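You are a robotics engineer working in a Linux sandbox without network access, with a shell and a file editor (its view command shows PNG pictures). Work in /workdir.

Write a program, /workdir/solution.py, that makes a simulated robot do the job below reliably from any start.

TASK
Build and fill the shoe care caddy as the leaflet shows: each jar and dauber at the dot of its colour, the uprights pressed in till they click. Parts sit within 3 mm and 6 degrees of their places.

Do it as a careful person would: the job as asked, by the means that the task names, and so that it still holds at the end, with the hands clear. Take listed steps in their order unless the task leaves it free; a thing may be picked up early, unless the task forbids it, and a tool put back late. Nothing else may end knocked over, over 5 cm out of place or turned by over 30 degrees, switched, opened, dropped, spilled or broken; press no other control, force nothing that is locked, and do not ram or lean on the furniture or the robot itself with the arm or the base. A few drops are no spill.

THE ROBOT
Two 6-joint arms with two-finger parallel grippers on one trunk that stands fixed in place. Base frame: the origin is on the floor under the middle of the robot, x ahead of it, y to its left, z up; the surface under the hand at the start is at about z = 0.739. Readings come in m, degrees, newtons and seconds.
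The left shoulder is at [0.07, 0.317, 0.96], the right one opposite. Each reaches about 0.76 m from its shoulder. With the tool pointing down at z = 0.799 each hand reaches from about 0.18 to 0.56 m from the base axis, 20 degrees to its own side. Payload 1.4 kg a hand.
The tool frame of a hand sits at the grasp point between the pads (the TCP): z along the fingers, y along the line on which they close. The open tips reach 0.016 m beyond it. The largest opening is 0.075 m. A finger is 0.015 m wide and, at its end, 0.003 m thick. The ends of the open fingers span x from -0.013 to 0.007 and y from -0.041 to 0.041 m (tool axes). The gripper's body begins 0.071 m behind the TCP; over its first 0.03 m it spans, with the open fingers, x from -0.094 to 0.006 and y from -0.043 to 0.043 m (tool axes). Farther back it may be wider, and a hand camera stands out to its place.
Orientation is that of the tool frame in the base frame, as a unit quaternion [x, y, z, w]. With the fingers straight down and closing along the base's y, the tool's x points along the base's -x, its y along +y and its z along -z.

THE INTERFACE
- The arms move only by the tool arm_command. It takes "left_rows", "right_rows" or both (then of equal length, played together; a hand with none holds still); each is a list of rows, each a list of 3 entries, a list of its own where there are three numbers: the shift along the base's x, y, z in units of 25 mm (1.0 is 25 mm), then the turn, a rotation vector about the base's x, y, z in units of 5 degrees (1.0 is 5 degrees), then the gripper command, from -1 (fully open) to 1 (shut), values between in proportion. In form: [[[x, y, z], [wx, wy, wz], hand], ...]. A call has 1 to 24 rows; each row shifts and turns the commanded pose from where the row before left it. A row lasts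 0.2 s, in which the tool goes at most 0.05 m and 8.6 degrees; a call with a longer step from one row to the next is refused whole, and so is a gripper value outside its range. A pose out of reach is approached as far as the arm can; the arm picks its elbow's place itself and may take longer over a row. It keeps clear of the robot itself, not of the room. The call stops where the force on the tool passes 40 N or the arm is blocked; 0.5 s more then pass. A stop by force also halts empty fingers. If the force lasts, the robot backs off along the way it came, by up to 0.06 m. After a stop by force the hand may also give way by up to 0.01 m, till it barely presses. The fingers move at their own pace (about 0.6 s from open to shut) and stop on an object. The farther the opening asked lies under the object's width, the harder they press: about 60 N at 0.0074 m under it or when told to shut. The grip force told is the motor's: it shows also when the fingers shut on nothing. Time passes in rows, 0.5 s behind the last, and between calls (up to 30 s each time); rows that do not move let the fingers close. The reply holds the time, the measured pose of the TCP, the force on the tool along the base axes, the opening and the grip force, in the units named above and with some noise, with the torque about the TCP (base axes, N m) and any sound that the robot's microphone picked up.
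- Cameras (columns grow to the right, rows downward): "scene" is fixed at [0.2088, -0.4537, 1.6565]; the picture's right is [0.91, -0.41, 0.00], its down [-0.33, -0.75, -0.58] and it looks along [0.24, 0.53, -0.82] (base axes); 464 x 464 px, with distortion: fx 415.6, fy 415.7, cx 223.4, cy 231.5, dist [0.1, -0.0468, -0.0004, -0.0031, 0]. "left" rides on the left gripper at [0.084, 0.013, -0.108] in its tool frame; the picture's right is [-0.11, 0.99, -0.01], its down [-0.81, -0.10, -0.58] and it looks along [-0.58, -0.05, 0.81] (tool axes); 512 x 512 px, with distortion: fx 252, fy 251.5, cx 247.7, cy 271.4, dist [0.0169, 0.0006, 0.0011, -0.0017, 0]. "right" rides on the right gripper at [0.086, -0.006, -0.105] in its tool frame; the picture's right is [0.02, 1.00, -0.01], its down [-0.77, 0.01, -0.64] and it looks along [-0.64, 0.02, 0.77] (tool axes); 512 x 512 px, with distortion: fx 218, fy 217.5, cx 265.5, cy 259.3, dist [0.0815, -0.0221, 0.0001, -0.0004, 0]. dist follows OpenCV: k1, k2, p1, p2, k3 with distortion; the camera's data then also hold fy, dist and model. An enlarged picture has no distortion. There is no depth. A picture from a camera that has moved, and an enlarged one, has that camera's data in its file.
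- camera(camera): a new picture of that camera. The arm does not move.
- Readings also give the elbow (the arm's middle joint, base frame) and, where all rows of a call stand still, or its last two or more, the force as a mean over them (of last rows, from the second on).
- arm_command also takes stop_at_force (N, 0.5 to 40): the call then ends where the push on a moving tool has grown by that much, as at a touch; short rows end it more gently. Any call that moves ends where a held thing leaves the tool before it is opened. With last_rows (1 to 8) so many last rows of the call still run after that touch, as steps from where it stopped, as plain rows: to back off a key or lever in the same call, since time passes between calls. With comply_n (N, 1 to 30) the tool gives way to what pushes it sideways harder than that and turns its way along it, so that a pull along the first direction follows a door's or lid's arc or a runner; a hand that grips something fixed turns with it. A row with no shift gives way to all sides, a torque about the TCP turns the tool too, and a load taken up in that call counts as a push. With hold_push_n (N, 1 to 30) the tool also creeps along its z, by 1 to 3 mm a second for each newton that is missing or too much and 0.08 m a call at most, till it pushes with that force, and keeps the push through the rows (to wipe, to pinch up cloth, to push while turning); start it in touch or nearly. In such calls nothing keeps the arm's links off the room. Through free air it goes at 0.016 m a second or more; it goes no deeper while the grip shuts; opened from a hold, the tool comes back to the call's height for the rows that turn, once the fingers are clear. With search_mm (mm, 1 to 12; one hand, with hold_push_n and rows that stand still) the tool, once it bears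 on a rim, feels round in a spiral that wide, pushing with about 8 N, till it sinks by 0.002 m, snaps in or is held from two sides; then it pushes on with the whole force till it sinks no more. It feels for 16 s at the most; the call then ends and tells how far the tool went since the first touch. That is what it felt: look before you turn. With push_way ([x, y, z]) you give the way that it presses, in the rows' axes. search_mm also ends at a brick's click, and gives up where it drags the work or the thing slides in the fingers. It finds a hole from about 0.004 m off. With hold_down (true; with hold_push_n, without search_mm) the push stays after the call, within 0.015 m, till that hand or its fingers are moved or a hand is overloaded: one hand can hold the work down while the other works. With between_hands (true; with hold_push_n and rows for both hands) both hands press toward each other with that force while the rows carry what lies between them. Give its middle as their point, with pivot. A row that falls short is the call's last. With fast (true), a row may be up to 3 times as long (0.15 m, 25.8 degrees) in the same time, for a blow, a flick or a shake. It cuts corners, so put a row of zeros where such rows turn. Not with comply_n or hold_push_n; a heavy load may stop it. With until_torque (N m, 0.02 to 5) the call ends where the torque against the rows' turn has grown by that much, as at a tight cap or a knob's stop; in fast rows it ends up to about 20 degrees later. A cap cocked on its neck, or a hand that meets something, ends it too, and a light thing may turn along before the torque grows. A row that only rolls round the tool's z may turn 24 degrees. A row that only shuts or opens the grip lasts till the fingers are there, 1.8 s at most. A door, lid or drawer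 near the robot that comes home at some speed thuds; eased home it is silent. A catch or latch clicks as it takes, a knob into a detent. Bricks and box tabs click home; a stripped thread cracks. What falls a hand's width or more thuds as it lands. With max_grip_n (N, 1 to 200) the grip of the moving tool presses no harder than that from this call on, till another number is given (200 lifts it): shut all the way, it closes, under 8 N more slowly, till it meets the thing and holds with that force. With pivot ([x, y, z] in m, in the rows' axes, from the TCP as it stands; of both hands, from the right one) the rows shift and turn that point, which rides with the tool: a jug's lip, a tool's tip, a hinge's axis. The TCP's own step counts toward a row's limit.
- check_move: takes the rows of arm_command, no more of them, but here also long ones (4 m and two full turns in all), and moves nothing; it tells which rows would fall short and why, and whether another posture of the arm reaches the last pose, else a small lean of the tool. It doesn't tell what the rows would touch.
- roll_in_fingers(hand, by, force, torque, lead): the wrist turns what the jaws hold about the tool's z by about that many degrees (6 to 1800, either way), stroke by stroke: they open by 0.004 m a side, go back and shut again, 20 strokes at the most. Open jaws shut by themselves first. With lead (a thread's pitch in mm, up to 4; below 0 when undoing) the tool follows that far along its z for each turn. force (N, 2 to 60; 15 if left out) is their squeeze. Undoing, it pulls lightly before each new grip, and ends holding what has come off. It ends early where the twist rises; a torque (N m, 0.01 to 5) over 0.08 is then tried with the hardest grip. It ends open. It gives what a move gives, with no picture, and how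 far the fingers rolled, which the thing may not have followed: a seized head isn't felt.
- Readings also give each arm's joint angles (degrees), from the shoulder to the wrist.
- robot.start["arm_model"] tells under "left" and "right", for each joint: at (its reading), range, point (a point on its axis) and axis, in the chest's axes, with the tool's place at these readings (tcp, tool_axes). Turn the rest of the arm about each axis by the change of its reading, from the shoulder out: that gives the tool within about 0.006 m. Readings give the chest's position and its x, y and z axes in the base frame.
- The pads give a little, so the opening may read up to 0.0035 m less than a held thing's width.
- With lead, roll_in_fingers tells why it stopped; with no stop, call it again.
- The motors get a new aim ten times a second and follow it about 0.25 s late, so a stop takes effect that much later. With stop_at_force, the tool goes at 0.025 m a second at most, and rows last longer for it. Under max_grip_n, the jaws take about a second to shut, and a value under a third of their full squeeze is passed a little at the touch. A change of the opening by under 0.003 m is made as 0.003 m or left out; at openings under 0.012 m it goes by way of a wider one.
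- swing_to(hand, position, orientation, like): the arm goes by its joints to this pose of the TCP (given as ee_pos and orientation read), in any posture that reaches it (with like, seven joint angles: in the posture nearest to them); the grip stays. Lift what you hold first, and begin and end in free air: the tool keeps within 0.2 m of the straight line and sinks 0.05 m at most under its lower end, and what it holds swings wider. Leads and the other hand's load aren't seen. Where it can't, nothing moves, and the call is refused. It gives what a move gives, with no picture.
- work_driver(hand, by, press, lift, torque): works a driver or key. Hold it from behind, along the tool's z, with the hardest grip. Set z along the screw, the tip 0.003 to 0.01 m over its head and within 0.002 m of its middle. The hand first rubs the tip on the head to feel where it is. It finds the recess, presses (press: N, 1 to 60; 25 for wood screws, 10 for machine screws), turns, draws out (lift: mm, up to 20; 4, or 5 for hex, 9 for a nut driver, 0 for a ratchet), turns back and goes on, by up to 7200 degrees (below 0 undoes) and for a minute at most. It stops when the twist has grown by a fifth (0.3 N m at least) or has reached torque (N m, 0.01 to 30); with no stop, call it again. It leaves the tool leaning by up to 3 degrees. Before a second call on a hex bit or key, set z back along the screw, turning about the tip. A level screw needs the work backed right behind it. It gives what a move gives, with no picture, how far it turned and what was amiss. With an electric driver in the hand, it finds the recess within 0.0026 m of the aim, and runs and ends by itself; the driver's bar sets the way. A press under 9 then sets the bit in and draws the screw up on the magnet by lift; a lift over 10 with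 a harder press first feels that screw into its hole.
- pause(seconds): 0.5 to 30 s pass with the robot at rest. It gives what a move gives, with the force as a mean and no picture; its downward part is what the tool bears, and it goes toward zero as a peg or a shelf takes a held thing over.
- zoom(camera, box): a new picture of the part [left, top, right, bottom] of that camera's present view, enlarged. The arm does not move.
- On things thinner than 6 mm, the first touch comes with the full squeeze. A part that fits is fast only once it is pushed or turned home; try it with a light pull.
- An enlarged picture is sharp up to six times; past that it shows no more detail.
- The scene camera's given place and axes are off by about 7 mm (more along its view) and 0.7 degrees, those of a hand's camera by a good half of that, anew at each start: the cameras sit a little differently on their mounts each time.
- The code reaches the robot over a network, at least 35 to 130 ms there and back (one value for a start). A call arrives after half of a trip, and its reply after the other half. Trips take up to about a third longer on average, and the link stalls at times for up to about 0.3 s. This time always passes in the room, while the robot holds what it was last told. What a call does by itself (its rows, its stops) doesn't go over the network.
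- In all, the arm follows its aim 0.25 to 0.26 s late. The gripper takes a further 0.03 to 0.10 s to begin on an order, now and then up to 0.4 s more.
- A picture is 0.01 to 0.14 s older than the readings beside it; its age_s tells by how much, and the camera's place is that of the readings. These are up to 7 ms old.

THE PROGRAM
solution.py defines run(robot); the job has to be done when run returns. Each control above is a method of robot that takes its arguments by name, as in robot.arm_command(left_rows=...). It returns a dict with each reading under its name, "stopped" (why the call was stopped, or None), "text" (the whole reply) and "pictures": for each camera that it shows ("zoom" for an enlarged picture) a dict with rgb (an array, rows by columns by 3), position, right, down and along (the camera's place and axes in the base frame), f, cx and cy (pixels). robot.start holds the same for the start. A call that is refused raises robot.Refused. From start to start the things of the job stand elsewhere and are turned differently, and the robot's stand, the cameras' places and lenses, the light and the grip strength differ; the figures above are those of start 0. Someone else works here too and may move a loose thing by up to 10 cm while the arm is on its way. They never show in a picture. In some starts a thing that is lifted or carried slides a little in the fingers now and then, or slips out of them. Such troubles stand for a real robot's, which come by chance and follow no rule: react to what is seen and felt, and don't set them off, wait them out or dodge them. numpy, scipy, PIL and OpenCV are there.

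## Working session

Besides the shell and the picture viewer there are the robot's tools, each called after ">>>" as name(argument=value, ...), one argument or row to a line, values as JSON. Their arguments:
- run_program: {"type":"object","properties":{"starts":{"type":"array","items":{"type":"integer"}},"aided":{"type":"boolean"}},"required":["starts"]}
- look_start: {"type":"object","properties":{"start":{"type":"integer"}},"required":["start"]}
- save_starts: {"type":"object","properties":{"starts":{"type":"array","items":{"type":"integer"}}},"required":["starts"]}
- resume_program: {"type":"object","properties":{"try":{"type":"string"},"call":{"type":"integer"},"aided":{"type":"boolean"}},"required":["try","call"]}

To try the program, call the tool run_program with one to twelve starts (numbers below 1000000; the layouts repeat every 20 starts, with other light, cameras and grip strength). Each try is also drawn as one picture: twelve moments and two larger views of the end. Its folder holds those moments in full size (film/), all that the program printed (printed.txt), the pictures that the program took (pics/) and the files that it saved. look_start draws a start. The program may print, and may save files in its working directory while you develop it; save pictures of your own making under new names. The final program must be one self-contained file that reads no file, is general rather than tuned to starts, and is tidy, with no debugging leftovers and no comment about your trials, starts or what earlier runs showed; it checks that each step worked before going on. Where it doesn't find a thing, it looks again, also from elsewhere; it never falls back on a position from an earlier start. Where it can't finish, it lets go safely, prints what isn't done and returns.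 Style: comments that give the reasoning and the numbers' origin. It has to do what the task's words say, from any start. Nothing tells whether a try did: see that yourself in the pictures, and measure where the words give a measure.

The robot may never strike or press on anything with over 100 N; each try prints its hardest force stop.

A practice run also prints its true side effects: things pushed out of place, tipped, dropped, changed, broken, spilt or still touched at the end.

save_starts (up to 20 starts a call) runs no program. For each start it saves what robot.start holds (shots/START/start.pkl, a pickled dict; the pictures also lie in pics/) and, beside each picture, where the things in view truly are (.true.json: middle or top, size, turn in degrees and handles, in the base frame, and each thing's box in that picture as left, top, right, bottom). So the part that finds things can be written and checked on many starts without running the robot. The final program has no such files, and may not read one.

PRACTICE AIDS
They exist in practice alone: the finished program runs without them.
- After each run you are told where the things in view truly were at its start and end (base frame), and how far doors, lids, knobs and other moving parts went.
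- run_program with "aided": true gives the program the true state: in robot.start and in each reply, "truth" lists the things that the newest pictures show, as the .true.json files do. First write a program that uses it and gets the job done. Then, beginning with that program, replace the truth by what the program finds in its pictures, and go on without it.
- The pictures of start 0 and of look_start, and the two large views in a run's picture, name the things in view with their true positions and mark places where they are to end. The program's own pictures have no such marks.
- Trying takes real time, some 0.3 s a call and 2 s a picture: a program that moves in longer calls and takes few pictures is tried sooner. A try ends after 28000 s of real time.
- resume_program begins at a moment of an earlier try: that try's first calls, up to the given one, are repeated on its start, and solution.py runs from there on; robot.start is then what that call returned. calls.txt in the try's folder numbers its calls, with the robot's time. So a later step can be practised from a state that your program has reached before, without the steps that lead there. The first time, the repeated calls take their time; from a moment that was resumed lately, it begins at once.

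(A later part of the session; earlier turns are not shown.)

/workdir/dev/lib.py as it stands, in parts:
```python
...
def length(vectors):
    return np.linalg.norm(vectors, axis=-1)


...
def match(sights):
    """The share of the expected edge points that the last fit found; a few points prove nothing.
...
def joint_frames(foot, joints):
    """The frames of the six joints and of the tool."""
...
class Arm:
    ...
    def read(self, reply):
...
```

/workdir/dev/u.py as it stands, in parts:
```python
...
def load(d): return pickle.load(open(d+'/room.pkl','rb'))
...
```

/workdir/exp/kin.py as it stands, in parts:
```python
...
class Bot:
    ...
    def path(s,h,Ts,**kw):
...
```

```bash
cd /workdir && cat src/40_arm.py src/50_room.py
```

```text
# ------------------------------------------------------------------------------------------------
# The arms. Axes, lengths and ranges are those of robot.start["arm_model"], with the angles counted
# from the posture that has the upper arm upright and the forearm and the hand straight ahead.
# ------------------------------------------------------------------------------------------------
JOINT_AXES = (Z, Y, Y, Y, Z, X)
JOINT_STEPS = ((0, 0, 0), (0.02, 0, 0), (0, 0, 0.264), (0.245, 0, 0.06), (0.074, 0, 0),
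               (0.0353, 0, 0))
WRIST_TO_TOOL = shift((0.131, 0, -0.044)) @ spin(Y, 90 * DEG)
JOINT_LOW = np.array([-148, -88, -68, -88, -88, -118]) * DEG    # at -76 the elbow is straight
JOINT_HIGH = np.array([148, 118, 85, 88, 88, 118]) * DEG
# N m per radian: the force readings against the joints' give when the tool bears on something.
JOINT_STIFFNESS = np.array([80.0, 80.0, 80.0, 10.0, 10.0, 10.0])
# What the calibration finds: the joints' offsets, their give under the arm's own weight (per N m,
# behind the motors' readings), the pose of the arm's foot and that of the camera on its bracket.
# The usual values and their spreads come from fitting this model to measured camera poses.
OFFSETS, GIVE, FOOT, BRACKET = slice(0, 6), slice(6, 10), slice(10, 16), slice(16, 22)
USUAL_CALIBRATION = np.r_[np.zeros(6), 0.05, 0.05, 0.35, 0.85, 0, 0, 0, 0, -0.8, np.zeros(7)] * DEG
CALIBRATION_SPREAD = np.r_[np.array([0.8, 0.8, 0.8, 3, 2, 3, 0.03, 0.05, 0.3, 0.3]) * DEG,
                           spread((9, 2, 2), (0.25, 0.6, 0.01)), spread(4, 0.4)]


def finger_balls():
    """Balls (x, y, z, radius) that fill one finger, in the tool's frame with the pad on y = 0."""
    # Height along the tool, back edge and thickness in mm, from a side view of the finger.
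    outline = ((14.5, -6, 3), (8, -11, 4.5), (0, -17, 6), (-10, -25, 9), (-21, -35, 13),
               (-33, -48, 17), (-46, -72, 21), (-60, -92, 24))
    return np.array([(x, thick / 2, z, thick / 2) for z, back, thick in outline
                     for x in np.linspace(back + thick / 2, 6.5 - thick / 2,
                                          int((6.5 - back) / max(thick, 6.5)) + 1)]) * MM


FINGER_BALLS = finger_balls()
# The gripper's body as the robot's description gives it, its motor and the camera's stalk.
HAND_BALLS = np.vstack([grid((-80, -56, -32, -8), (-28, 0, 28), [-80], [20]),
                        grid([-44], [0], (-112, -140, -166), [35]),
                        grid((10, 30, 50, 70), [0], [-120], [9])]) * MM
# By the joint whose frame they ride on: upper arm, forearm, wrist motor.
LINK_BALLS = {1: grid([0], [0], (50, 105, 160, 215, 264), [48]) * MM,
              2: np.array([(50, 0, 50, 48), (100, 0, 60, 44), (150, 0, 60, 44), (200, 0, 60, 44),
                           (245, 0, 60, 46)]) * MM,
              3: np.array([(30, 0, 35, 42), (74, 0, 62, 42)]) * MM}
FINGER_COUNT = 2 * len(FINGER_BALLS)
HAND_COUNT = FINGER_COUNT + len(HAND_BALLS) + 1


def joint_frames(foot, joints):
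    """The frames of the six joints and of the tool."""
    frame, frames = foot, []
    for index, (axis, step) in enumerate(zip(JOINT_AXES, JOINT_STEPS)):
        frame = frame @ shift(step) @ spin(axis, joints[..., index])
        frames.append(frame)
    return frames + [frame @ WRIST_TO_TOOL]


def solve_joints(foot, tool):
    """The joints for a tool pose, elbow up. Out of reach, the elbow comes out beyond its range."""
    wrist = inverse(foot) @ tool @ inverse(shift(JOINT_STEPS[5]) @ WRIST_TO_TOOL)
    x, y, z = np.moveaxis(wrist[..., :3, 3], -1, 0)
    swing = np.arctan2(y, x)
    turn = spin(Z, -swing) @ wrist
    pitch = np.arctan2(-turn[..., Z, X], turn[..., X, X])
    out = np.hypot(x, y) - JOINT_STEPS[1][X] - JOINT_STEPS[4][X] * np.cos(pitch)
    up = z + JOINT_STEPS[4][X] * np.sin(pitch)
    upper, fore = length(np.array(JOINT_STEPS[2:4]))
    bend = np.arccos(np.clip((out ** 2 + up ** 2 - upper ** 2 - fore ** 2) / (2 * upper * fore), -1, 1))
    lean = np.arctan2(out, up) - np.arctan2(fore * np.sin(bend), upper + fore * np.cos(bend))
    elbow = bend - np.arctan2(JOINT_STEPS[3][X], JOINT_STEPS[3][Z])
    return np.stack([swing, lean, elbow, pitch - lean - elbow,
                     np.arcsin(np.clip(turn[..., Y, X], -1, 1)),
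                     np.arctan2(-turn[..., Y, Z], turn[..., Y, Y])], -1)


def joint_room(joints):
    """How far the joint nearest to an end of its range is from it."""
    return np.minimum(joints - JOINT_LOW, JOINT_HIGH - joints).min(-1)


def weight_torques(joints):
    """N m on the second to fifth joint, for estimated link masses of 1.5, 1, 0.8 and 0.7 kg."""
    lean, fore, pitch = np.moveaxis(np.cumsum(joints[..., 1:4], -1), -1, 0)
    wrist = (1 + 0.5 * np.cos(joints[..., 4])) * np.cos(pitch) + 0.2 * np.sin(pitch)
    elbow = wrist + 4.8 * np.cos(fore) + 1.4 * np.sin(fore)
    return np.stack([elbow + 8.4 * np.sin(lean), elbow, wrist,
                     -0.5 * np.sin(pitch) * np.sin(joints[..., 4])], -1)


def carry_balls(frame, balls):
    centres = apply(frame, balls[..., :3])
    return np.concatenate([centres, np.broadcast_to(balls[..., 3:], centres.shape[:-1] + (1,))], -1)


class Arm:
    """One arm. Joints are as its motors read them; poses are true ones, by the calibration."""

    def __init__(self, robot, name):
        self.robot, self.name = robot, name
        self.side = 1 if name == "left" else -1
        self.shoulder = np.array([0.06, 0.3 * self.side, 0.96])
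        self.calibration = USUAL_CALIBRATION
        self.other = None
        self.held = None
        self.sounds = collections.Counter() # how often each word was heard
        self.mishaps = []                   # the postures in which it was stopped or missed a part
        self.read(robot.start)
        self.aim = self.stated_tool         # the pose last commanded, which rows count from
        self.opening = WIDEST               # the opening last commanded
        picture = robot.start["pictures"][name]
        self.focal, self.centre = picture["f"], np.array([picture["cx"], picture["cy"]])
        self.picture_size = len(picture["rgb"])
        self.stated_mount = inverse(self.stated_tool) @ stated_camera(picture)

    def read(self, reply):
        angles = reply[f"{self.name}_joint angles"]
        self.joints = np.array([-self.side * angles[0], angles[1], angles[3] - 90, angles[4],
                                self.side * (angles[5] - 90), -self.side * angles[6]]) * DEG
        self.stated_tool = shift(reply[f"{self.name}_ee_pos"])
        self.stated_tool[:3, :3] = Rotation.from_quat(reply[f"{self.name}_orientation"]).as_matrix()
        self.width = reply[f"{self.name}_grip_width"]
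        self.wrench = np.array([reply[f"{self.name}_wrist_force"], reply[f"{self.name}_moment"]])
        for line in reply["text"].splitlines():
            if line.startswith("heard"):
                self.sounds.update(re.findall("[a-z]+", line))

    @property
    def caught(self):
        """How many catches hold: each snaps as it takes, and pops as it lets go."""
        return self.sounds["snap"] + self.sounds["click"] - self.sounds["pop"]

    def mishap(self, text):
        """The trouble to raise. Later plans shun this posture, so that the next try differs."""
        self.mishaps.append(self.joints)
        return Trouble(text)

    def mirrored(self, degrees):
        """Joints for this arm from angles that are written for the right one."""
        return np.asarray(degrees) * (-self.side, 1, 1, 1, -self.side, -self.side) * DEG

    @property
    def foot(self):
        return shift(self.shoulder) @ nudge(self.calibration[FOOT])

    def joint_error(self, joints):
        error = np.zeros(joints.shape) + self.calibration[OFFSETS]
        error[..., 1:5] += self.calibration[GIVE] * weight_torques(joints)
        return error

    def frames(self, joints):
        return joint_frames(self.foot, joints + self.joint_error(joints))

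    def stated(self, joints):
        """The tool's pose as the robot states it in this posture."""
        return joint_frames(shift(self.shoulder), joints)[-1]

    def joints_for(self, tool):
        true = solve_joints(self.foot, tool)
        return true - self.joint_error(true - self.calibration[OFFSETS])

    def room(self, joints):
        """Room to the joints' ends, which bound both what is commanded and where a joint truly is."""
        return np.minimum(joint_room(joints), joint_room(joints + self.joint_error(joints)))

    def correction(self, joints):
        """What turns a pose as the robot states it into the true one, in this posture."""
        return self.frames(joints)[-1] @ inverse(self.stated(joints))

    def true_camera(self, joints, stated):
        return self.correction(joints) @ stated @ nudge(self.calibration[BRACKET])

    @property
    def tool(self):
        return self.correction(self.joints) @ self.stated_tool

    @property
    def lead(self):
        """How far the command is ahead of the reading. The joints are springs, so it tells the push."""
        return difference(self.stated_tool, self.aim)

    def pressing(self, joints, force, moment=None):
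        """The pose to command so that the tool bears on something; without a moment, with its tips."""
        *frames, tool = joint_frames(shift(self.shoulder), joints)
        if moment is None:
            moment = np.cross(TIP * MM * tool[:3, Z], force)
        torques = [(np.cross((tool - frame)[:3, 3], force) + moment) @ frame[:3, axis]
                   for frame, axis in zip(frames, JOINT_AXES)]
        return self.stated(joints + torques / JOINT_STIFFNESS)

    def give_way(self, text):
        """Takes the push off the arm, and raises the trouble."""
        self.send(self.rows_to([self.stated_tool])[:24])
        raise self.mishap(text)

    @property
    def mount(self):
        return self.stated_mount @ nudge(self.calibration[BRACKET])

    def hand_balls(self, width):
        """Fingers, body and camera in the tool's frame, for one opening or for several."""
        camera = np.r_[place(self.mount, -12 * MM * UP), 15 * MM]
        balls = np.vstack([FINGER_BALLS, FINGER_BALLS * (1, -1, 1, 1), HAND_BALLS, camera])
        apart = np.zeros(balls.shape)
        apart[:FINGER_COUNT, Y] = np.sign(balls[:FINGER_COUNT, Y]) / 2
        return balls + np.multiply.outer(width, apart)

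    def balls(self, joints, width):
        """Balls that fill the hand, then the upper arm, the forearm and the wrist."""
        frames = self.frames(joints)
        return np.concatenate([carry_balls(frames[-1], self.hand_balls(width))]
                              + [carry_balls(frames[joint], balls)
                                 for joint, balls in LINK_BALLS.items()], -2)

    def rows_to(self, aims):
        """The rows that lead through these stated poses, as far as the joints go."""
        rows = []
        for aim in self.stated(np.clip(solve_joints(shift(self.shoulder), np.array(aims)),
                                       JOINT_LOW, JOINT_HIGH)):
            change = difference(self.aim, aim)
            # A little under the interface's limits for a row, 50 mm and 8.6 degrees.
            count = int(max(length(change[:3]) / 0.045, length(change[3:]) / (8 * DEG))) + 1
            rows += [[(change[:3] / count / 0.025).tolist(), (change[3:] / count / (5 * DEG)).tolist(),
                      float(np.clip(1 - 2 * self.opening / WIDEST, -1, 1))]] * count
            self.aim = aim
        return rows

    def send(self, rows):
        """Returns why the robot dropped the rest of the rows, if it did."""
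        reply = self.robot.arm_command(**{f"{self.name}_rows": rows})
        self.read(reply)
        self.other.read(reply)
        return reply["stopped"] or ("out of reach" in reply["text"] and "out of reach")

    def play(self, aims):
        rows = self.rows_to(aims)
        for first in range(0, len(rows), 24):
            if why := self.send(rows[first:first + 24]):
                # The command now stands somewhere short of the aim. A force beyond the joints'
                # friction tells where; else it is about where the arm is.
                pull = -self.wrench * (length(self.wrench[0]) > 15)
                self.aim = self.pressing(self.joints, *pull)
                self.give_way(f"the {self.name} arm was stopped: {why}")

    def sweep(self, postures):
        """Goes through these postures along straight lines in joint space."""
        steps = joint_steps([self.joints, *postures], 5 * DEG)
        # Half a step at each end eases the soft joints into and out of the move.
        steps = np.vstack([steps[:2].mean(0), steps[1:-1], steps[-2:].mean(0), steps[-1]])
        self.play(self.stated(steps))
        # In free air the reading ends within 8 mm of the command. If it does not, the robot has
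        # trimmed a command at the end of its reach, which it does without a word.
        if self.apart(self.stated_tool, self.aim) > 11 * MM:
            self.aim = self.stated_tool

    def glide(self, tool, step=8 * MM, share=1.0, rows=1):
        """Goes straight to a pose, or a share of the way, by at most a step in each row.

        The command keeps the lead that it has over the reading. That makes up for sag and friction,
        so each repeat comes closer.
        """
        change = share * difference(self.stated_tool, self.stated(self.joints_for(tool)))
        rows = max(int(max(length(change[:3]) / step, length(change[3:]) / (4 * DEG))) + 1, rows)
        self.play([advance(self.aim, change * (row + 1) / rows) for row in range(rows)])

    @staticmethod
    def apart(tool, other):
        """How far two tool poses are apart; a turn counts as it does 50 mm from its axis."""
        return length(difference(tool, other) * (1, 1, 1, 0.05, 0.05, 0.05))

    def correct(self, tool):
        """The joints stick and then slip, so a small correction overshoots unless it is slow and short."""
        self.glide(tool, share=1.0 if self.apart(self.tool, tool) > 5 * MM else 0.6, rows=3)

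    def settle(self, tool, tolerance=0.8 * MM):
        """Gets to a pose through free air: within the tolerance, or twice that if it keeps hunting."""
        free_lead = self.lead
        for allowed in np.linspace(1, 2, 9) * tolerance:
            if self.apart(self.tool, tool) < allowed:
                break
            self.correct(tool)
            # Friction alone changes the lead by up to 10 mm when the joints reverse.
            if length((self.lead - free_lead)[:3]) > 20 * MM:
                self.give_way(f"something holds the {self.name} hand back")

    def set_jaws(self, opening):
        self.opening = min(opening, WIDEST)
        self.play([self.aim])

    def zoom(self, middle, half):
        half = int(np.clip(half, self.picture_size / 12, self.picture_size / 2))
        column, row = np.clip(middle, half, self.picture_size - half).astype(int).tolist()
        reply = self.robot.zoom(camera=self.name,
                                box=[column - half, row - half, column + half, row + half])
        return View(reply["pictures"]["zoom"], self)

    def look_at(self, points, margin):
        """A picture just wide enough for these points and a margin (m) round them."""
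        local = apply(inverse(self.tool @ self.mount), points)
        depth = np.maximum(local[:, 2:], 0.03)
        pixels = np.vstack([(local[:, :2] + side * margin) / depth for side in (-1, 1)])
        pixels = np.clip(pixels * self.focal + self.centre, 0, self.picture_size)
        return self.zoom((pixels.min(0) + pixels.max(0)) / 2, np.ptp(pixels, axis=0).max() / 2)

    def look_round(self):
        """The two upper corners of the camera's view, enlarged; the gripper fills the rest."""
        return [self.zoom((column, 0), 0.29 * self.picture_size) for column in (0, self.picture_size)]


def joint_steps(postures, step):
    """The postures with more in between, so that no joint turns by more than a step."""
    legs = [np.linspace(start, end, int(np.abs(end - start).max() / step) + 2)[1:]
            for start, end in zip(postures, postures[1:])]
    return np.vstack([postures[0], *legs])
# ------------------------------------------------------------------------------------------------
# What is known of the room, and how the arms get through it.
# ------------------------------------------------------------------------------------------------
CELL = 2 * MM                               # of the maps of the table
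MAP_ORIGIN = np.array([-0.05, -0.85])       # the maps cover what the arms reach ahead of the robot
MAP_CELLS = (480, 850)
TALLEST = 0.19                              # an upright in its stand, and 25 mm to spare
PARKED = (10, -12, 13, 77, 0, 0)            # hand high and drawn in, in front of its shoulder
# Free of walls before anything is seen: the robot's own stand and the space between its hands.
FREE_AT_FIRST = np.array([(x, side * y) for side in (-1, 1)
                          for x, y in ((-0.25, 0.44), (0.16, 0.44), (0.36, 0.36), (0.54, 0.2))])


class Thing:
    def __init__(self, name, shape, pose=None):
        self.name, self.shape, self.pose = name, shape, pose

    @property
    def middle(self):
        return place(self.pose, self.shape.middle)

    @property
    def corners(self):
        return apply(self.pose, self.shape.corners)

    def distance(self, points):
        return self.shape.distances(apply(inverse(self.pose), points)).min(-1)


class Part(Thing):
    """A part of the kit. Once it is in the box, it moves with the box."""

    def __init__(self, kind, colour=None, goal=None):
        self.box = None
        super().__init__(f"{colour} {kind.name}" if colour else kind.name, kind.shape)
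        self.kind, self.colour = kind, colour
        self.goal = goal            # its place in the box's frame
        self.racked = True          # still as it was laid out
        self.mates = []             # the parts that it goes onto or into
        self.done = False
        self.in_hand = None         # its pose in the tool's frame while it is held

    @property
    def pose(self):
        return self.box.pose @ self.local if self.box else self.local

    @pose.setter
    def pose(self, pose):
        self.local = inverse(self.box.pose) @ pose if self.box else pose

    def tie_to(self, box):
        self.box, self.pose = box, self.pose


def cells_at(points):
    """Indices into the maps of the table."""
    index = np.clip(np.rint((points[..., :2] - MAP_ORIGIN) / CELL), 0, np.array(MAP_CELLS) - 1)
    return tuple(np.moveaxis(index.astype(int), -1, 0))


def fill_cells(cells, points, value):
    """Fills the outline of the points on a map."""
    outline = np.rint((points[:, 1::-1] - MAP_ORIGIN[::-1]) / CELL).astype(np.int32)
    cv2.fillConvexPoly(cells, cv2.convexHull(outline), value)


def line_through(start, end):
    """An edge of an outline that runs anticlockwise: its outward normal and its offset."""
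    outward = unit(end - start)[::-1] * (1, -1)
    return np.r_[outward, -start @ outward]


def beyond(edges, points):
    """How far each point is outside a convex outline on the table; negative inside."""
    return (points[..., :2] @ edges[:, :2].T + edges[:, 2]).max(-1)


def gap_between(balls, others):
    """The narrowest gap between each set of balls and one other set."""
    centres = balls[..., :3].astype(np.float32)
    squares = ((centres ** 2).sum(-1)[..., None] + (others[:, :3] ** 2).sum(-1).astype(np.float32)
               - 2 * centres @ others[:, :3].T.astype(np.float32))
    return ((np.sqrt(np.maximum(squares, 0)) - others[:, 3].astype(np.float32)).min(-1)
            - balls[..., 3]).min(-1)


def gap_to_things(balls, things, plenty=0.05):
    """The narrowest gap between each set of balls and the things, if it is less than plenty."""
    gaps = np.full(balls.shape[:-1], plenty)
    for thing in things:
        near = length(balls[..., :3] - thing.middle) - balls[..., 3] < thing.shape.radius + plenty
        near &= balls[..., Z] - balls[..., 3] < thing.corners[:, Z].max() + plenty
        gaps[near] = np.minimum(gaps[near], thing.distance(balls[near][:, :3]) - balls[near][:, 3])
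    return gaps.min(-1)


class Room:
    def __init__(self, robot):
        self.arms = left, right = Arm(robot, "left"), Arm(robot, "right")
        left.other, right.other = right, left
        self.table = 0.739          # as the robot's description has it, till it is measured
        self.scale = 1.0
        self.box = Thing("box", box_shape(self.scale))
        self.parts = []
        self.walls = self.table_edges = ConvexHull(FREE_AT_FIRST).equations
        self.sides = []                                 # each fit of a wall: its match and its ends
        self.clutter = np.full(MAP_CELLS, TALLEST)      # heights of what is not a part of the kit
        self.racks = np.zeros(MAP_CELLS)                # heights of the racks that parts stood in
        self.bare = np.zeros(MAP_CELLS, bool)           # where the table is known to be empty
        # The robot's platform, its column, its mast and the feet of its arms, from pictures of the robot.
        self.stand = Thing("stand", Shape(1, blocks([
            (-90, 158, -433, 433, 800, 862), (-90, 90, -90, 90, 600, 800), (-75, 30, -45, 45, 862, 1700),
            (5, 125, 235, 365, 862, 990), (5, 125, -365, -235, 862, 990)])), np.eye(4))

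    def things(self, but=()):
        """The box and the parts that rest at a known place."""
        held = [arm.held for arm in self.arms]
        return [thing for thing in [self.box, *self.parts]
                if thing.pose is not None and thing not in held and thing not in but]

    def gap_to_room(self, balls, small=8 * MM):
        """Gap to the table, the walls and the clutter.

        Fingertips work right beside the parts, closer than the clutter is mapped, so low clutter
        does not count for their small balls. Nor do the 3 mm by which the walls are put too near.
        """
        clutter, fine = self.clutter[cells_at(balls)], balls[..., 3] < small
        above = balls[..., Z] - self.table - clutter * (~fine | (clutter > 0.07))
        return (np.minimum(above, 3 * MM * fine - beyond(self.walls, balls)) - balls[..., 3]).min(-1)

    def clearance(self, arm, joints, width, other=None, but=()):
        """The narrowest gap round the arm in each posture; other is the other arm's balls."""
        balls = arm.balls(joints, width)
        hand, upper_arm = balls[..., :HAND_COUNT, :], balls[..., HAND_COUNT:HAND_COUNT + 5, :]
        if other is None:
            other = arm.other.balls(arm.other.joints, arm.other.width)
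        camera = hand[..., -1:, :]
        folded = (length(camera[..., :3] - upper_arm[..., :3]) - camera[..., 3] - upper_arm[..., 3])
        # The robot refuses to come within 16 mm of its other arm and within 10 mm of its stand.
        itself = np.minimum.reduce([gap_between(balls, other) - 22 * MM, folded.min(-1) - 15 * MM,
                                    gap_to_things(hand, [self.stand], 0.09) - 14 * MM])
        return np.minimum.reduce([self.gap_to_room(balls), gap_to_things(balls, self.things(but)),
                                  itself])

    def route_clearance(self, arm, joints):
        """Like clearance, with what the hand holds."""
        gaps = self.clearance(arm, joints, arm.width if arm.held else max(arm.width, arm.opening))
        if arm.held:
            load = carry_balls(arm.frames(joints)[-1] @ arm.held.in_hand, arm.held.kind.balls)
            gaps = np.minimum.reduce([
                gaps, self.gap_to_room(load, 0), gap_to_things(load, self.things() + [self.stand]),
                gap_between(load, arm.other.balls(arm.other.joints, arm.other.width))])
        return gaps

    def route(self, arm, goal):
        """Postures that lead to the goal: straight if that is clear, else by way of others."""
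        ends = np.array([arm.joints, goal])
        at_ends = self.route_clearance(arm, ends) - 2 * MM
        tools = arm.frames(ends)[-1]

        def is_clear(postures, caution=1.0):
            steps = joint_steps(postures, 2.5 * DEG)
            away = length(arm.frames(steps)[-1][:, None, :3, 3] - tools[:, :3, 3])
            # The arm trails its aim and cuts corners: 18 mm, less only where it sets out or arrives.
            needed = np.minimum((at_ends + 0.1 * away).min(1), 18 * MM)
            return (self.route_clearance(arm, steps) > needed - (1 - caution) * np.abs(needed)).all()

        if is_clear(ends):
            return [goal]
        # A detour rises from both ends, draws in by leaning the upper arm back, and strays at random.
        for caution, wildness in itertools.product((1, 0.6), np.linspace(0.1, 1.5, 200)):
            rise, draw_in = RANDOM.uniform(0, min(1, 3 * wildness), (2, 3, 1))
            turns = (draw_in * (0, -25, 8, 10, 0, 0)
                     + RANDOM.normal(size=(3, 6)) * wildness * np.array([[4], [15], [4]]))
            detour = np.linspace(*arm.joints_for(shift(0.14 * rise[:2] * UP) @ tools), 3) + turns * DEG
            detour = np.clip(detour, JOINT_LOW + 4 * DEG, JOINT_HIGH - 4 * DEG)
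            if is_clear([arm.joints, *detour, goal], caution):
                return [*detour, goal]
        raise NoWay(f"there is no clear way for the {arm.name} arm")

    def travel(self, arm, goal):
        if np.abs(goal - arm.joints).max() > 1.5 * DEG:
            arm.sweep(self.route(arm, goal))

    def travel_to_best(self, arm, postures, worth):
        """Goes to the posture of most worth that there is a way to."""
        for goal in postures[np.argsort(-worth)[:6]]:
            with contextlib.suppress(NoWay):
                return self.travel(arm, goal)
        raise NoWay(f"there is no place for the {arm.name} hand to look from")

    def park(self, arm):
        try:
            self.travel(arm, arm.mirrored(PARKED))
        except NoWay:
            for each in (arm.other, arm):
                self.travel(each, each.mirrored(PARKED))

    def free_arms(self):
        return [arm for arm in self.arms if not arm.held]
```

```bash
cd /workdir && cat src/30_vision.py src/55_calibrate.py; cat dev/drv.py; cat tools/L
```

```text
# ------------------------------------------------------------------------------------------------
# Pictures, and the fit of shapes to the edges in them.
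# ------------------------------------------------------------------------------------------------
CAMERA_SPREAD = spread(1.2, 0.25)       # of a hand camera's pose once the arm is calibrated


class View:
    """An enlarged picture from a hand's camera; enlarged pictures are free of distortion."""

    def __init__(self, picture, arm):
        self.rgb = cv2.GaussianBlur(np.asarray(picture["rgb"], np.uint8), (0, 0), 0.8)
        self.size = len(self.rgb)
        self.focal = picture["f"]
        self.centre = np.array([picture["cx"], picture["cy"]])
        self.stated_pose = stated_camera(picture)
        self.arm = arm
        self.postures = [(each, each.joints, each.width) for each in (arm, arm.other)]
        self.labels = None
        self.relocate()

    def relocate(self):
        """Works out, by the present calibration, where the camera and both arms were."""
        self.pose = self.arm.true_camera(self.postures[0][1], self.stated_pose)
        self.balls = np.vstack([arm.balls(joints, width) for arm, joints, width in self.postures])

    def pixels(self, points):
        """Where points given in the camera's frame show."""
        return points[..., :2] / np.maximum(points[..., 2:], MM) * self.focal + self.centre

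    def frames(self, pixels):
        return ((pixels > 4) & (pixels < self.size - 5)).all(-1)

    def colours(self, pixels):
        where = np.asarray(pixels, np.float32).reshape(len(pixels), -1, 2)
        found = cv2.remap(self.rgb, where, None, cv2.INTER_LINEAR, borderMode=cv2.BORDER_REPLICATE)
        return found.reshape(pixels.shape[:-1] + (3,)).astype(np.float32)

    def colours_at(self, points):
        return self.colours(self.pixels(apply(inverse(self.pose), points)))

    def on_level(self, pixels, height):
        """Where the rays through these pixels meet a level plane."""
        rays = np.c_[(pixels - self.centre) / self.focal, np.ones(len(pixels))] @ self.pose[:3, :3].T
        return self.pose[:3, 3] + rays * (height - self.pose[Z, 3]) / np.minimum(rays[:, 2:], -0.05)

    def shows(self, points, things=()):
        """Which points of the room are in the picture and behind neither an arm nor a thing."""
        shown = self.frames(self.pixels(apply(inverse(self.pose), points)))
        shown[shown] = in_sight(self.pose[:3, 3], points[shown], self.balls, things)
        return shown

    def edges_across(self, pixels, normals, reach):
        """The four strongest edges within reach of each pixel along its normal: offset, weight."""
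        steps = np.arange(-reach - 2, reach + 3)
        line = pixels[:, None] + steps[:, None] * normals[:, None]
        aside = (normals[:, ::-1] * (-1.5, 1.5))[:, None]
        profile = sum(self.colours(line + side * aside) for side in (-1, 0, 1)) / 3
        slope = length(profile[:, 2:] - profile[:, :-2])
        before, here, after = slope[:, :-2], slope[:, 1:-1], slope[:, 2:]
        contrast = here * ((here > before) & (here >= after)) / (length(profile[:, 2:-2]) + 40)
        offsets = steps[2:-2] + (before - after) / np.minimum(2 * (before + after) - 4 * here, -1e-6)
        best = np.argsort(-contrast, axis=1)[:, :4]
        # Grain and noise stay near 2 % contrast; an edge between two faces has 10 % or more.
        weights = np.clip((np.take_along_axis(contrast, best, 1) - 0.02) / 0.08, 0, 1)
        return np.take_along_axis(offsets, best, 1), weights


def stated_camera(picture):
    pose = shift(picture["position"])
    axes = np.array([picture["right"], picture["down"], picture["along"]]).T
    pose[:3, :3] = Rotation.from_matrix(axes).as_matrix()
    return pose


def in_sight(eye, points, balls, things=()):
    """Which points have a free line to the eye. 3 mm on each ball close the gaps between them."""
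    rays, centres = unit(points - eye), balls[:, :3] - eye
    along = rays @ centres.T
    passes = length(centres) ** 2 - along ** 2 > (balls[:, 3] + 3 * MM) ** 2
    # The balls of the camera's own housing and stalk lie at the eye, out of its view.
    aside = (along < 0) | (along > length(points - eye)[:, None]) | (length(centres) < 0.05)
    free = (passes | aside).all(1)
    for thing in things:
        centre = thing.middle - eye
        near = free & (length(np.cross(rays, centre)) < thing.shape.radius)
        if near.any():
            local = inverse(thing.pose)
            free[near] = ~thing.shape.crossed(place(local, eye), apply(local, points[near]),
                                              0.7 * MM).any(1)
    return free


class Link:
    """An uncertain pose. Its spread is given in the frame of the pivot, which it turns about."""

    def __init__(self, pose, sigma, pivot=None):
        self.pivot = pose if pivot is None else pivot
        self.rest = inverse(self.pivot) @ pose
        self.sigma = sigma
        self.change = np.zeros(6)

    @property
    def pose(self):
        return self.pivot @ nudge(self.change) @ self.rest


class Sight:
    """The edges of a shape that a view shows.

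    camera is the view's own link and chain leads from the room to the shape, so one fit can join
    both cameras, the box and a part that hangs on one camera's hand.
    """

    def __init__(self, view, shape, camera, chain, hiding=(), floor=None):
        self.view, self.camera, self.chain = view, camera, chain
        to_camera = self.frames()[0]
        index = shape.edges_seen_from(inverse(to_camera)[:3, 3])
        # Keep a point every few pixels, so that far and foreshortened edges count for less.
        ends = [view.pixels(apply(to_camera, shape.points[index] + side * shape.steps[index]))
                for side in (-0.5, 0.5)]
        drawn = np.cumsum(length(ends[1] - ends[0]) * view.frames(ends[0]) * view.frames(ends[1]))
        index = index[np.diff(drawn // max(3.0, drawn.max(initial=0) / 600), prepend=0) > 0]
        shown = view.shows(apply(view.pose @ to_camera, shape.points[index]), hiding)
        if floor is not None:
            shown &= apply(camera.pose @ to_camera, shape.points[index])[:, Z] > floor
        self.points, self.steps = shape.points[index[shown]], shape.steps[index[shown]]
        self.found = np.zeros(len(self.points))

    def frames(self):
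        """The shape's frame and each link's pivot, as the camera has them."""
        frame = inverse(self.camera.pose)
        pivots = [(self.camera, -1, frame @ self.camera.pivot @ shift(self.camera.change[:3]))]
        for link in self.chain:
            pivots.append((link, 1, frame @ link.pivot @ shift(link.change[:3])))
            frame = frame @ link.pose
        return frame, pivots

    def search(self, tolerance):
        """Looks for edges on both sides of where the links now put the shape's."""
        frame = self.frames()[0]
        points = apply(frame, self.points)
        pixels = self.view.pixels(points)
        ahead = self.view.pixels(apply(frame, self.points + 0.1 * self.steps))
        self.normals = unit(ahead - pixels)[:, ::-1] * (1, -1)
        self.per_metre = self.view.focal / max(np.median(points[:, Z]), 0.05)
        self.window = max(tolerance * self.per_metre, 0.7)
        offsets, self.weights = self.view.edges_across(pixels, self.normals,
                                                       int(2.5 * self.window) + 1)
        self.targets = (pixels * self.normals).sum(1)[:, None] + offsets

    def equations(self, links):
        """Weighted misses of the edge points, and how they change with the links."""
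        frame, pivots = self.frames()
        points = apply(frame, self.points)
        misses = self.targets - (self.view.pixels(points) * self.normals).sum(1)[:, None]
        belief = self.weights * np.exp(-0.5 * (misses / self.window) ** 2)
        total = belief.sum(1)
        self.found = np.minimum(1.3 * total / (total + 0.3), 1)
        depth = np.maximum(points[:, 2:], MM)
        inward = -(self.normals * points[:, :2]).sum(1, keepdims=True) / depth
        slope = np.c_[self.normals, inward] * self.view.focal / depth
        rows = np.zeros((len(points), len(links), 6))
        for link, sign, pivot in pivots:
            lever = np.cross(points - pivot[:3, 3], slope)
            rows[:, links.index(link)] += sign * np.c_[slope @ pivot[:3, :3], lever @ pivot[:3, :3]]
        # Neighbouring points share the model's error, so each counts as good to only about 1 mm.
        weight = np.sqrt(self.found / (2 + (MM * self.per_metre) ** 2 + (2 * self.window) ** 2))
        return (rows.reshape(len(points), -1) * weight[:, None],
                (belief * misses).sum(1) / (total + 1e-9) * weight)


def fit(sights, tolerance, finest=0.3 * MM):
    """Moves the links till the edges match, narrowing the search. Returns the information matrix."""
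    links = list(dict.fromkeys(link for s in sights for link in (s.camera, *s.chain)))
    sigma = np.concatenate([link.sigma for link in links])
    sights = [sight for sight in sights if len(sight.points)]
    rounds = int(np.ceil(np.log(tolerance / finest) / np.log(1.7))) + 1
    for window in np.geomspace(tolerance, finest, rounds):
        for sight in sights:
            sight.search(window)
        for _ in range(3):
            information = np.diag(sigma ** -2.0)
            pull = -np.concatenate([link.change for link in links]) / sigma ** 2
            for sight in sights:
                rows, misses = sight.equations(links)
                information += rows.T @ rows
                pull += rows.T @ misses
            for link, step in zip(links, np.linalg.solve(information, pull).reshape(-1, 6)):
                link.change = link.change + step
    return information


def match(sights):
    """The share of the expected edge points that the last fit found; a few points prove nothing.

    Any straight strip has a plank's long edges, so the edges of a rarer direction count for more.
    """
    found = np.concatenate([sight.found for sight in sights])
    ways = np.concatenate([np.abs(sight.steps).argmax(1) for sight in sights])
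    weights = (np.bincount(ways)[ways] + 20.0) ** -0.8
    return found @ weights / (weights.sum() + 1e-9) * min(len(found) / 30, 1)


def best_of(tries, link, links, fit_once, enough=0.95):
    """Repeats a fit with one link started at random. Keeps the best one and returns its match.

    A thin part's two edges look alike, so a single fit may settle on the wrong one.
    """
    start, results = [each.change for each in links], []
    while len(results) < tries and not any(quality > enough for quality, _ in results):
        for each, change in zip(links, start):
            each.change = change
        if results:
            link.change = link.change + RANDOM.normal(size=6) * link.sigma
        results.append((fit_once(), [each.change for each in links]))
    quality, best = max(results, key=lambda result: result[0])
    for each, change in zip(links, best):
        each.change = change
    return quality
# ------------------------------------------------------------------------------------------------
# Calibration. The readings are off by degrees, so each hand first looks at the box from many
# postures. That gives the arms' errors, the kit's scale, the table's height and the box's place.
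# ------------------------------------------------------------------------------------------------
def tint(rgb):
    """Red and blue against green, as logarithms: shade changes them little."""
    logs = np.log(np.asarray(rgb, np.float32) + 4)
    return logs[..., ::2] - logs[..., 1:2]


def lookouts(room, arm, count=3000):
    """Random postures that keep the hand above everything, with the camera's pose in each."""
    joints = arm.mirrored(RANDOM.uniform((-80, -25, -55, 45, -40, -110),
                                              (75, 45, 25, 84, 40, 110), (count, 6)))
    balls = arm.balls(joints, arm.width)
    joints = joints[(balls[..., Z] - balls[..., 3]).min(1) > room.table + TALLEST + 0.02]
    joints = joints[room.clearance(arm, joints, arm.width) > 20 * MM]
    return joints, arm.frames(joints)[-1] @ arm.mount


def in_clear_view(arm, cameras, points):
    """Which points each camera pose has in the part of its view that the gripper leaves free."""
    local = apply(inverse(cameras), points)
    across, down = np.moveaxis(local[..., :2] / np.maximum(local[..., 2:], MM), -1, 0)
    edge = 0.43 * arm.picture_size / arm.focal
    return (np.abs(across) < edge) & (down > -edge) & (down < np.minimum(np.abs(across) - 0.2, 0.1))


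def go_and_view(room, arm, points, but=(), eyes=(), other=None):
    """Takes a hand to a close and free view of the points, from another side than the given eyes.

    other is a stack of the other arm's balls in the postures that it is about to take; the first
    one is to be seen past.
    """
    target = points.mean(0)
    nearest = 0.19 + length(points - target).max() / 2
    bearing, zenith, roll, up, aside = RANDOM.uniform(
        (0, 20, 0, 15, -25), (360, 65, 360, 38, 25), (30000, 5)).T * DEG
    distance = RANDOM.uniform(nearest, 0.55, len(bearing))
    cameras = (shift(target) @ spin(Z, bearing) @ spin(Y, np.pi - zenith) @ shift(-distance[:, None] * UP)
               @ spin(Z, roll) @ spin(Y, aside) @ spin(X, -up))
    joints = arm.joints_for(cameras @ inverse(arm.mount))
    rays = unit(cameras[:, :3, 3] - target)
    # Near, slanting, at an angle to the other eyes, and with the wrist not far from straight.
    worth = np.sin(zenith) ** 0.5 / distance / (1 + length(joints[:, 4:] * (0.6, 0.3)) ** 2)
    for eye in eyes:
        worth *= length(np.cross(rays, unit(eye - target)))
    if other is None:
        other = arm.other.balls(arm.other.joints, arm.other.width)[None]
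    index = np.flatnonzero(arm.room(joints) > 6 * DEG)
    index = index[room.gap_to_room(arm.balls(joints[index], arm.opening)) > 25 * MM][:600]
    index = index[room.clearance(arm, joints[index], arm.opening, np.vstack(other)) > 22 * MM]
    hiding = room.things(but)
    shown = [np.mean(in_clear_view(arm, camera, points) & in_sight(camera[:3, 3], points, other[0], hiding))
             for camera in cameras[index]]
    room.travel_to_best(arm, joints[index], worth[index] * np.square(shown))


def fit_box(room, view, pose, sigma, tolerance):
    """Fits the camera to the box. Returns the match, the camera in the box's frame, its spread."""
    camera = view.pose
    for _ in range(2):
        link = Link(camera, sigma)
        sights = [Sight(view, room.box.shape, link, [Link(pose, spread(1e-3, 1e-3))])]
        information = fit(sights, tolerance)
        camera, tolerance = link.pose, 2 * MM
    # The outline of half a box is 400 pixels long at the least, which makes over 120 points.
    quality = match(sights) * (len(sights[0].points) > 120)
    return quality, inverse(pose) @ camera, np.linalg.inv(information)[:6, :6]


def box_guesses(room, view):
    """Poses for the box from the patches of wood colour that are about its size, best first."""
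    red, blue = np.moveaxis(tint(view.rgb), -1, 0)
    guesses = []
    # The cameras' colour casts differ, so several limits for "yellow enough" are tried.
    for limit in (0.5, 0.7, 0.9):
        wood = ndimage.binary_opening(ndimage.binary_fill_holes((red - blue > limit) & (red > 0)),
                                      iterations=4)
        for outline in cv2.findContours(wood.astype(np.uint8), cv2.RETR_EXTERNAL,
                                        cv2.CHAIN_APPROX_SIMPLE)[0]:
            points = view.on_level(outline[:, 0], room.table + BOX_HEIGHT / 2 * MM)[:, :2] / MM
            middle, sides, angle = cv2.minAreaRect(points.astype(np.float32))
            misfit = np.abs(np.log((np.sort(sides) + 1) / (BOX_WIDTH + 15, BOX_LENGTH + 15))).sum()
            if misfit < 0.8 and cv2.contourArea(points.astype(np.float32)) > 0.55 * np.prod(sides):
                turn = spin(Z, (angle + 90 * (sides[0] < sides[1])) * DEG)
                guesses.append((misfit, shift((*np.multiply(middle, MM), room.table)) @ turn))
    return [pose for _, pose in sorted(guesses, key=lambda guess: guess[0])]


def spot_box(room, view):
    """The box's pose as this view has it, or None."""
    for guess in box_guesses(room, view)[:3]:
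        for attempt in range(8):
            stray = RANDOM.normal(size=6) * spread((12, 12, 0), (0, 0, 5)) * (attempt > 1)
            start = guess @ spin(Z, np.pi * attempt) @ nudge(stray)
            quality, camera, _ = fit_box(room, view, start, spread(40, 6), 12 * MM)
            if quality > 0.55:
                # The outline fits either way round; the holes and the dots decide.
                about = view.pose @ inverse(camera) @ spin(Z, np.pi)
                rival = fit_box(room, view, about, spread(40, 6), 6 * MM)
                if max(quality, rival[0]) > 0.7:
                    return view.pose @ inverse(camera if quality > rival[0] else rival[1])
    return None


def find_box(room, arm, hint):
    """Looks towards the hint, then at ever wider places round it, till the hand sees the box."""
    joints, cameras = lookouts(room, arm)
    target = hint
    for attempt in range(14):
        around = circle(target, 0.2)
        downward = unit(cameras[:, :3, 3] - target)[:, Z]
        room.travel_to_best(arm, joints, in_clear_view(arm, cameras, around).mean(1) + downward
                            + RANDOM.uniform(0, 0.1, len(joints)))
        view = arm.zoom(arm.centre, arm.picture_size)
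        pose = spot_box(room, view)
        if pose is not None:
            return pose
        guesses = box_guesses(room, view)
        target = (guesses[0][:3, 3] if guesses and attempt % 2 == 0 else
                  hint + RANDOM.uniform(-1, 1, 3) * (0.15, 0.35, 0))
    raise Trouble(f"the {arm.name} hand's camera does not find the box")


def solve_calibration(room, records):
    """Fits the arms' errors and the box to the records. Returns each record's miss in sigmas."""
    count = len(CALIBRATION_SPREAD)

    def misses(values):
        room.box.pose = shift(values[:3]) @ spin(Z, values[3])
        room.scale = values[4]
        for arm, errors in zip(room.arms, values[5:].reshape(2, count)):
            arm.calibration = USUAL_CALIBRATION + errors * CALIBRATION_SPREAD
        rows = []
        for view, in_box, weights in records:
            # A picture cannot tell a large box from a near one, so the camera's distance scales.
            seen = room.box.pose @ shift((room.scale - 1) * in_box[:3, 3]) @ in_box
            expected = view.arm.true_camera(view.postures[0][1], view.stated_pose)
            rows.append(weights @ twist(inverse(seen) @ expected))
        return np.concatenate([*rows, values[5:], [(room.scale - 1) / 0.05, (values[Z] - 0.739) / 0.01]])

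    start = np.r_[room.box.pose[:3, 3], heading(room.box.pose), room.scale,
                  np.ravel([(arm.calibration - USUAL_CALIBRATION) / CALIBRATION_SPREAD for arm in room.arms])]
    left_over = misses(least_squares(misses, start, x_scale="jac", max_nfev=8).x)
    return length(left_over[:6 * len(records)].reshape(-1, 6))


def calibrate(room, views_per_arm=10):
    """Calibrates both arms on the box. Returns the wide views that were taken on the way."""
    records, views = [], []
    room.box = Thing("box", box_shape(1.0))
    for arm in room.arms:
        arm.calibration = USUAL_CALIBRATION
    for arm in room.arms:
        hint = np.array([0.42, 0, room.table]) if room.box.pose is None else room.box.pose[:3, 3]
        seen = find_box(room, arm, hint)
        if room.box.pose is None:
            room.box.pose = shift((*seen[:2, 3], room.table)) @ spin(Z, heading(seen))
        visited, wanted = [], len(records) + views_per_arm
        while len(records) < wanted:
            if len(visited) > 2 * views_per_arm:
                raise Trouble("the box is not where it was first seen")
            visited.append(arm.joints)
            view = arm.look_at(apply(seen, room.box.shape.corners), 0.02)
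            quality, in_box, doubt = fit_box(room, view, seen, spread(30, 5), 10 * MM)
            if quality < 0.65 and (seen := spot_box(room, view)) is not None:
                quality, in_box, doubt = fit_box(room, view, seen, spread(30, 5), 2 * MM)
            if quality > 0.65:
                # Play in the gears, which no calibration takes up, adds to the picture's doubt.
                doubt = doubt + np.diag(spread(0.5, 0.12) ** 2)
                records.append((view, in_box, np.linalg.cholesky(np.linalg.inv(doubt)).T))
                if solve_calibration(room, records).max() > 10:
                    raise Trouble("the views of the box do not agree")
            views += arm.look_round()

            # Next comes the posture least like those so far, of those that show most of the box.
            joints, cameras = lookouts(room, arm)
            shown = in_clear_view(arm, cameras, room.box.corners).mean(1)
            unlike = length((joints[:, None] - visited) * (1, 1, 1, 1.5, 1.5, 0.6)).min(1)
            near = length(cameras[:, :3, 3] - room.box.middle) < 0.6
            if len(records) < wanted:
                room.travel_to_best(arm, joints, unlike * np.minimum(shown, 0.9) ** 4 * (0.2 + near))
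            # The model has the nominal size, so it shows as the true box does from nearer or farther.
            eye = (arm.tool @ arm.mount)[:3, 3]
            seen = shift((eye - room.box.pose[:3, 3]) * (1 - 1 / room.scale)) @ room.box.pose
        room.park(arm)
    room.table = room.box.pose[Z, 3]
    room.box.shape = box_shape(room.scale)
    for view in views:
        view.relocate()
    return views


def survey(room, views, count):
    """Adds wide views of the table round the box, each of what has been seen least so far."""
    spots = grid(np.arange(0.05, 0.86, 0.04), np.arange(-0.8, 0.81, 0.04), [room.table + 0.02])
    reach = np.minimum(*[length((spots - arm.shoulder)[:, :2]) for arm in room.arms])
    spots = spots[(length(spots - room.box.middle) < 0.7) & (reach < 0.8)
                  & (beyond(room.table_edges, spots) < 0.12) & (room.stand.distance(spots) > 0.04)]

    def detail(arm, cameras):
        rays = cameras[:, None, :3, 3] - spots
        return in_clear_view(arm, cameras, spots) * unit(rays)[..., Z] * (0.4 / length(rays)) ** 2

    def unhidden(cameras):
        return np.array([in_sight(eye, spots, np.zeros((0, 4)), room.things()) for eye in cameras[:, :3, 3]])

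    seen, counted = np.zeros(len(spots)), 0
    for arm in room.free_arms():
        room.park(arm.other)
        for _ in range(count):
            for view in views[counted::2]:
                seen += (detail(view.arm, view.pose[None]) * unhidden(view.pose[None]))[0]
            counted = len(views)
            joints, cameras = lookouts(room, arm)
            best = np.argsort(np.sqrt(detail(arm, cameras)) @ np.exp(-seen))[-60:]
            gains = np.sqrt(detail(arm, cameras[best]) * unhidden(cameras[best])) @ np.exp(-seen)
            room.travel_to_best(arm, joints[best], gains)
            views += arm.look_round()
    return views
"""development driver: logging, checkpoints, overlays, score from the truth"""
import lib, pickle, time, traceback, os, re, sys, gzip
from lib import *
sys.path.insert(0,'/workdir/tools'); from mont import mont
np.set_printoptions(precision=2,suppress=True,linewidth=200)
CFG=eval(open('/workdir/dev/cfg.txt').read())
class Spy:
    def __init__(s,robot,n=0): s.robot=robot; s.start=robot.start; s.Refused=robot.Refused; s.n=n; s.last=None
    def call(s,n,k):
        r=getattr(s.robot,n)(**k); s.n+=1; s.last=r
        if r.get('truth'): TRUTH.append((s.n,r['truth']))
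        extra=[l for l in r['text'].split('\n') if 'hear' in l or 'sound' in l]
        if r.get('stopped') or extra: print('!!',s.n,r.get('stopped') or '',*extra)
        return r
    def __getattr__(s,n):
        if n.startswith('__'): raise AttributeError(n)
        return lambda **k: s.call(n,k)
    def __getstate__(s): return dict(n=s.n)
def overlay(sights,name):
    from u import show
    mont(show(sights),name,2)
def wrap(owner,name,after):
    f=getattr(owner,name)
    def g(*a,**k):
        try: return f(*a,**k)
        finally: after(*a)
    setattr(owner,name,g)
def hook():
    def looked(f,*a):
        if not hasattr(f,'seat'): return
        t=twist(inverse(f.seat)@f.arm.tool@f.part.in_hand)/spread(1,1)
        print('  %d'%SPY[0].n,'off %.1f %.1f %.1f rot %.1f %.1f %.1f'%tuple(t),'push %.0f %.0f %.0f'%tuple(f.push()*1000),'m',*['%d'%(100*s.found.mean()) if len(s.found) else '-' for s in LAST[::-1]])
    wrap(lib.Fitting,'look',looked)
    wrap(lib.Watch,'add',lambda w,*a: overlay(LAST,'w%04d.jpg'%SPY[0].n))
    def fitted(s,*a): LAST[:]=s
    wrap(lib,'fit',fitted)
    wrap(lib,'fit_resting',lambda room,part,views,*a: len(views)<4 and overlay(LAST,'r%04d.jpg'%SPY[0].n))
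    wrap(lib.Arm,'play',lambda a,aims: MOVES.append((SPY[0].n,a.name,len(aims),solve_joints(shift(a.shoulder),a.aim),solve_joints(shift(a.shoulder),a.stated_tool),a.joints,SPY[0].last.get(a.name+'_wrist_force'),a.held and a.held.name,a.width)))
LAST=[];MOVES=[];TRUTH=[];SPY=[]
def save(room,tag):
    n=SPY[0].n; print('CHECKPOINT',n,tag,'cpu %.0f'%time.process_time()); pickle.dump(room,gzip.open('cp%d.pkl'%n,'wb',1))
def resume():
    room=pickle.load(gzip.open('/workdir/runs/%s/cp%d.pkl'%CFG['resume'],'rb')); K=kinds_of_parts(room.scale)
    for a in room.arms: a.robot=SPY[0]
    for p in [room.box]+room.parts:
        p.kind=K[p.kind.name]; p.shape=p.kind.shape
    return room
def run(robot):
    hook(); out=sys.stdout; sys.stdout=open('log.txt','w',buffering=1); SPY[:]=[Spy(robot,CFG['resume'][1] if CFG.get('resume') else 0)]
    try:
        step=lib.advance_part
        lib.advance_part=lambda room,part: (save(room,part.name),step(room,part))
        if CFG.get('resume'): room=resume(); lib.Room.__init__=lambda s,r: vars(s).update(vars(room)); lib.get_ready=lib.place_box=lambda room: None
        if CFG.get('only'):
            b=lib.build
            def build(room):
                for p in room.parts: p.done=not any(k in p.name for k in CFG['only'])
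                b(room)
                if CFG.get('exp'): __import__(CFG['exp']).experiment(room,SPY[0])
            lib.build=build
        lib.run(SPY[0])
    except Exception: print('CRASH',repr(sys.exception()),[(f.name,f.lineno) for f in traceback.extract_tb(sys.exception().__traceback__) if f.name!='g'])
    for c in ('scene','left','right'): SPY[0].camera(camera=c)
    sys.stdout=out; pickle.dump(MOVES,open('moves.pkl','wb')); pickle.dump(TRUTH,open('truth.pkl','wb'))
#!/usr/bin/env python3
"""L run : outline of the logs of runs with this prefix;  L run a b : all lines of calls a..b"""
import sys,glob,re,os
for d in sorted(glob.glob('/workdir/runs/'+sys.argv[1]+'*')):
    L=open(d+'/log.txt').read().splitlines(); n=0; out=[]
    if len(sys.argv)>2:
        for l in L:
            m=re.match(r'(?:  |CHECKPOINT |!! )(\d+)',l); n=int(m[1]) if m else n
            if int(sys.argv[2])<=n<=int(sys.argv[3]): print(re.sub(' +',' ',l))
        continue
    for l in L:
        w=l.split(); l=re.sub(' +',' ',l)
        if l.startswith(' ') or w[0] in('GRASP',) or l.endswith('heard: snap, snap') or l.endswith('heard: snap'): continue
        if w[0]=='CLOSE':
            e=float(re.search(r' ([\d.]+) \[',l)[1]); out.append('.' if e>.78 else '(%s%d)'%(''.join(x[:2] for x in l[6:].split(' 0')[0].split()),e*100))
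        elif w[0]=='CHECKPOINT': out.append('|%s%s'%(w[1],w[-3][:2]))
        elif w[0]=='PLAN': out.append(w[2][0].upper()+w[1]+('' if w[3]=='False' else 'via'))
        elif w[0]=='LAST':
            if float(w[2])<.8: out.append('(%s)'%l)
        elif w[0]=='SEATED':
            v=[float(x) for x in re.search(r'\[(.*)\]',l)[1].split()]
            if float(w[1])<.7 or max(map(abs,v[:3]))>1.4: out.append('(%s)'%l)
        else: out.append('{%s}'%l.replace('Trouble: the ','').replace('stopped in ','')[:260 if 'CRASH' in l else 64])
    text=' '.join(out).replace('. ','.').replace('Trouble: there is no way to bring the','noway')
    if not os.environ.get('ALL'): text=re.sub(r'\|\d+\w\w [LR][0-3]\.\d (?=\|)','',text)
    print(d[14:],text[:int(os.environ.get('N',800))])
    if os.path.exists(d+'/truth.pkl'): sys.stdout.flush(); os.system('python /workdir/tools/score.py %s | cut -d" " -f2-'%d[14:])
```

```bash
cd /workdir && grep -h "^!!" runs/*/log.txt | sed -E 's/^!! [0-9]+ //; s/[0-9.]+/N/g' | sort | uniq -c | sort -rn | head -20; grep -l "left the\|slipped\|leaves" runs/*/log.txt; ls runs | wc -l; df -h /workdir | tail -1
```

```text
    113  heard: snap
     42  heard: pop
      8 stopped in row N (left hand): the arm was blocked; the commanded pose is now the measured one
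      8  heard: pop, pop
      6 stopped in row N (left hand): the force on the tool passed its limit at N N (the readings are from after the stop); the commanded pose is now the measured one
      3 stopped in row N (right hand): the held thing left the tool; the commanded pose is now the measured one
      3 stopped in row N (left hand): the held thing left the tool; the commanded pose is now the measured one
      2 stopped in row N (right hand): the arm was blocked (arm near the robot's body); the commanded pose is now the measured one
      2 stopped in row N (left hand): the arm was blocked (hand on something outside); the commanded pose is now the measured one
      2  heard: snap, snap
      1 stopped in row N (right hand): the arm was blocked; the commanded pose is now the measured one
      1 stopped in row N (left hand): the held thing left the tool; the commanded pose is now the measured one heard: thud
      1 stopped in row N (left hand): the force on the tool passed its limit at N N (the readings are from after the stop) (hand on the other arm); the commanded pose is now the measured one
      1 stopped in row N (left hand): the arm was blocked (upper arm on something outside); the commanded pose is now the measured one
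      1 stopped in row N (left hand): the arm was blocked (forearm on the robot's body); the commanded pose is now the measured one
      1  heard: snap, pop
runs/020_start1/log.txt
runs/027_start3/log.txt
runs/027_start9/log.txt
runs/030_start19/log.txt
runs/033_start48/log.txt
82
/dev/vda        252G   14G   68G  17% /
```

```bash
cd /workdir && cat > tmp/s.py <<'E'
import sys,re,pickle,numpy as np
sys.path.insert(0,'dev'); from lib import *
for r in '020_start1 027_start3 027_start9 030_start19 033_start48'.split():
    L=open(f'runs/{r}/log.txt').read().splitlines(); M=pickle.load(open(f'runs/{r}/moves.pkl','rb'))
    C=open(f'runs/{r}/calls.txt').read().splitlines()
    for l in L:
        if 'left the tool' in l:
            n=int(l.split()[1]); ms=[m for m in M if m[0]<=n+1]; 
            name=ms[-1][7]; arm=ms[-1][1]; seq=[]
            for m in ms[::-1]:
                if m[1]!=arm: continue
                seq.append(m)
                if m[7]!=name: break
            seq=seq[::-1]; P=np.array([joint_frames(np.eye(4),m[5])[-1][:3,3] for m in seq])
            print(r,n,name,l.split('(')[0][7:],'calls',[(m[0],m[2]) for m in seq][-7:],len(seq),'path mm',(length(np.diff(P,axis=0)).sum()*1000).round(),'dz',((P[-1]-P[0])[2]*1000).round())
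            print('   ',[c[:40] for c in C if re.match(r'\s*(%d|%d)\b'%(seq[0][0],n),c)])
E
python tmp/s.py
```

```text
020_start1 497 None stopped in row 3  calls [(497, 3), (498, 1)] 2 path mm 0.0 dz 0.0
    ['497 807.7 s arm_command']Traceback (most recent call last):
  File "/workdir/tmp/s.py", line 8, in <module>
    n=int(l.split()[1]); ms=[m for m in M if m[0]<=n+1];
ValueError: invalid literal for int() with base 10: 'the'
```

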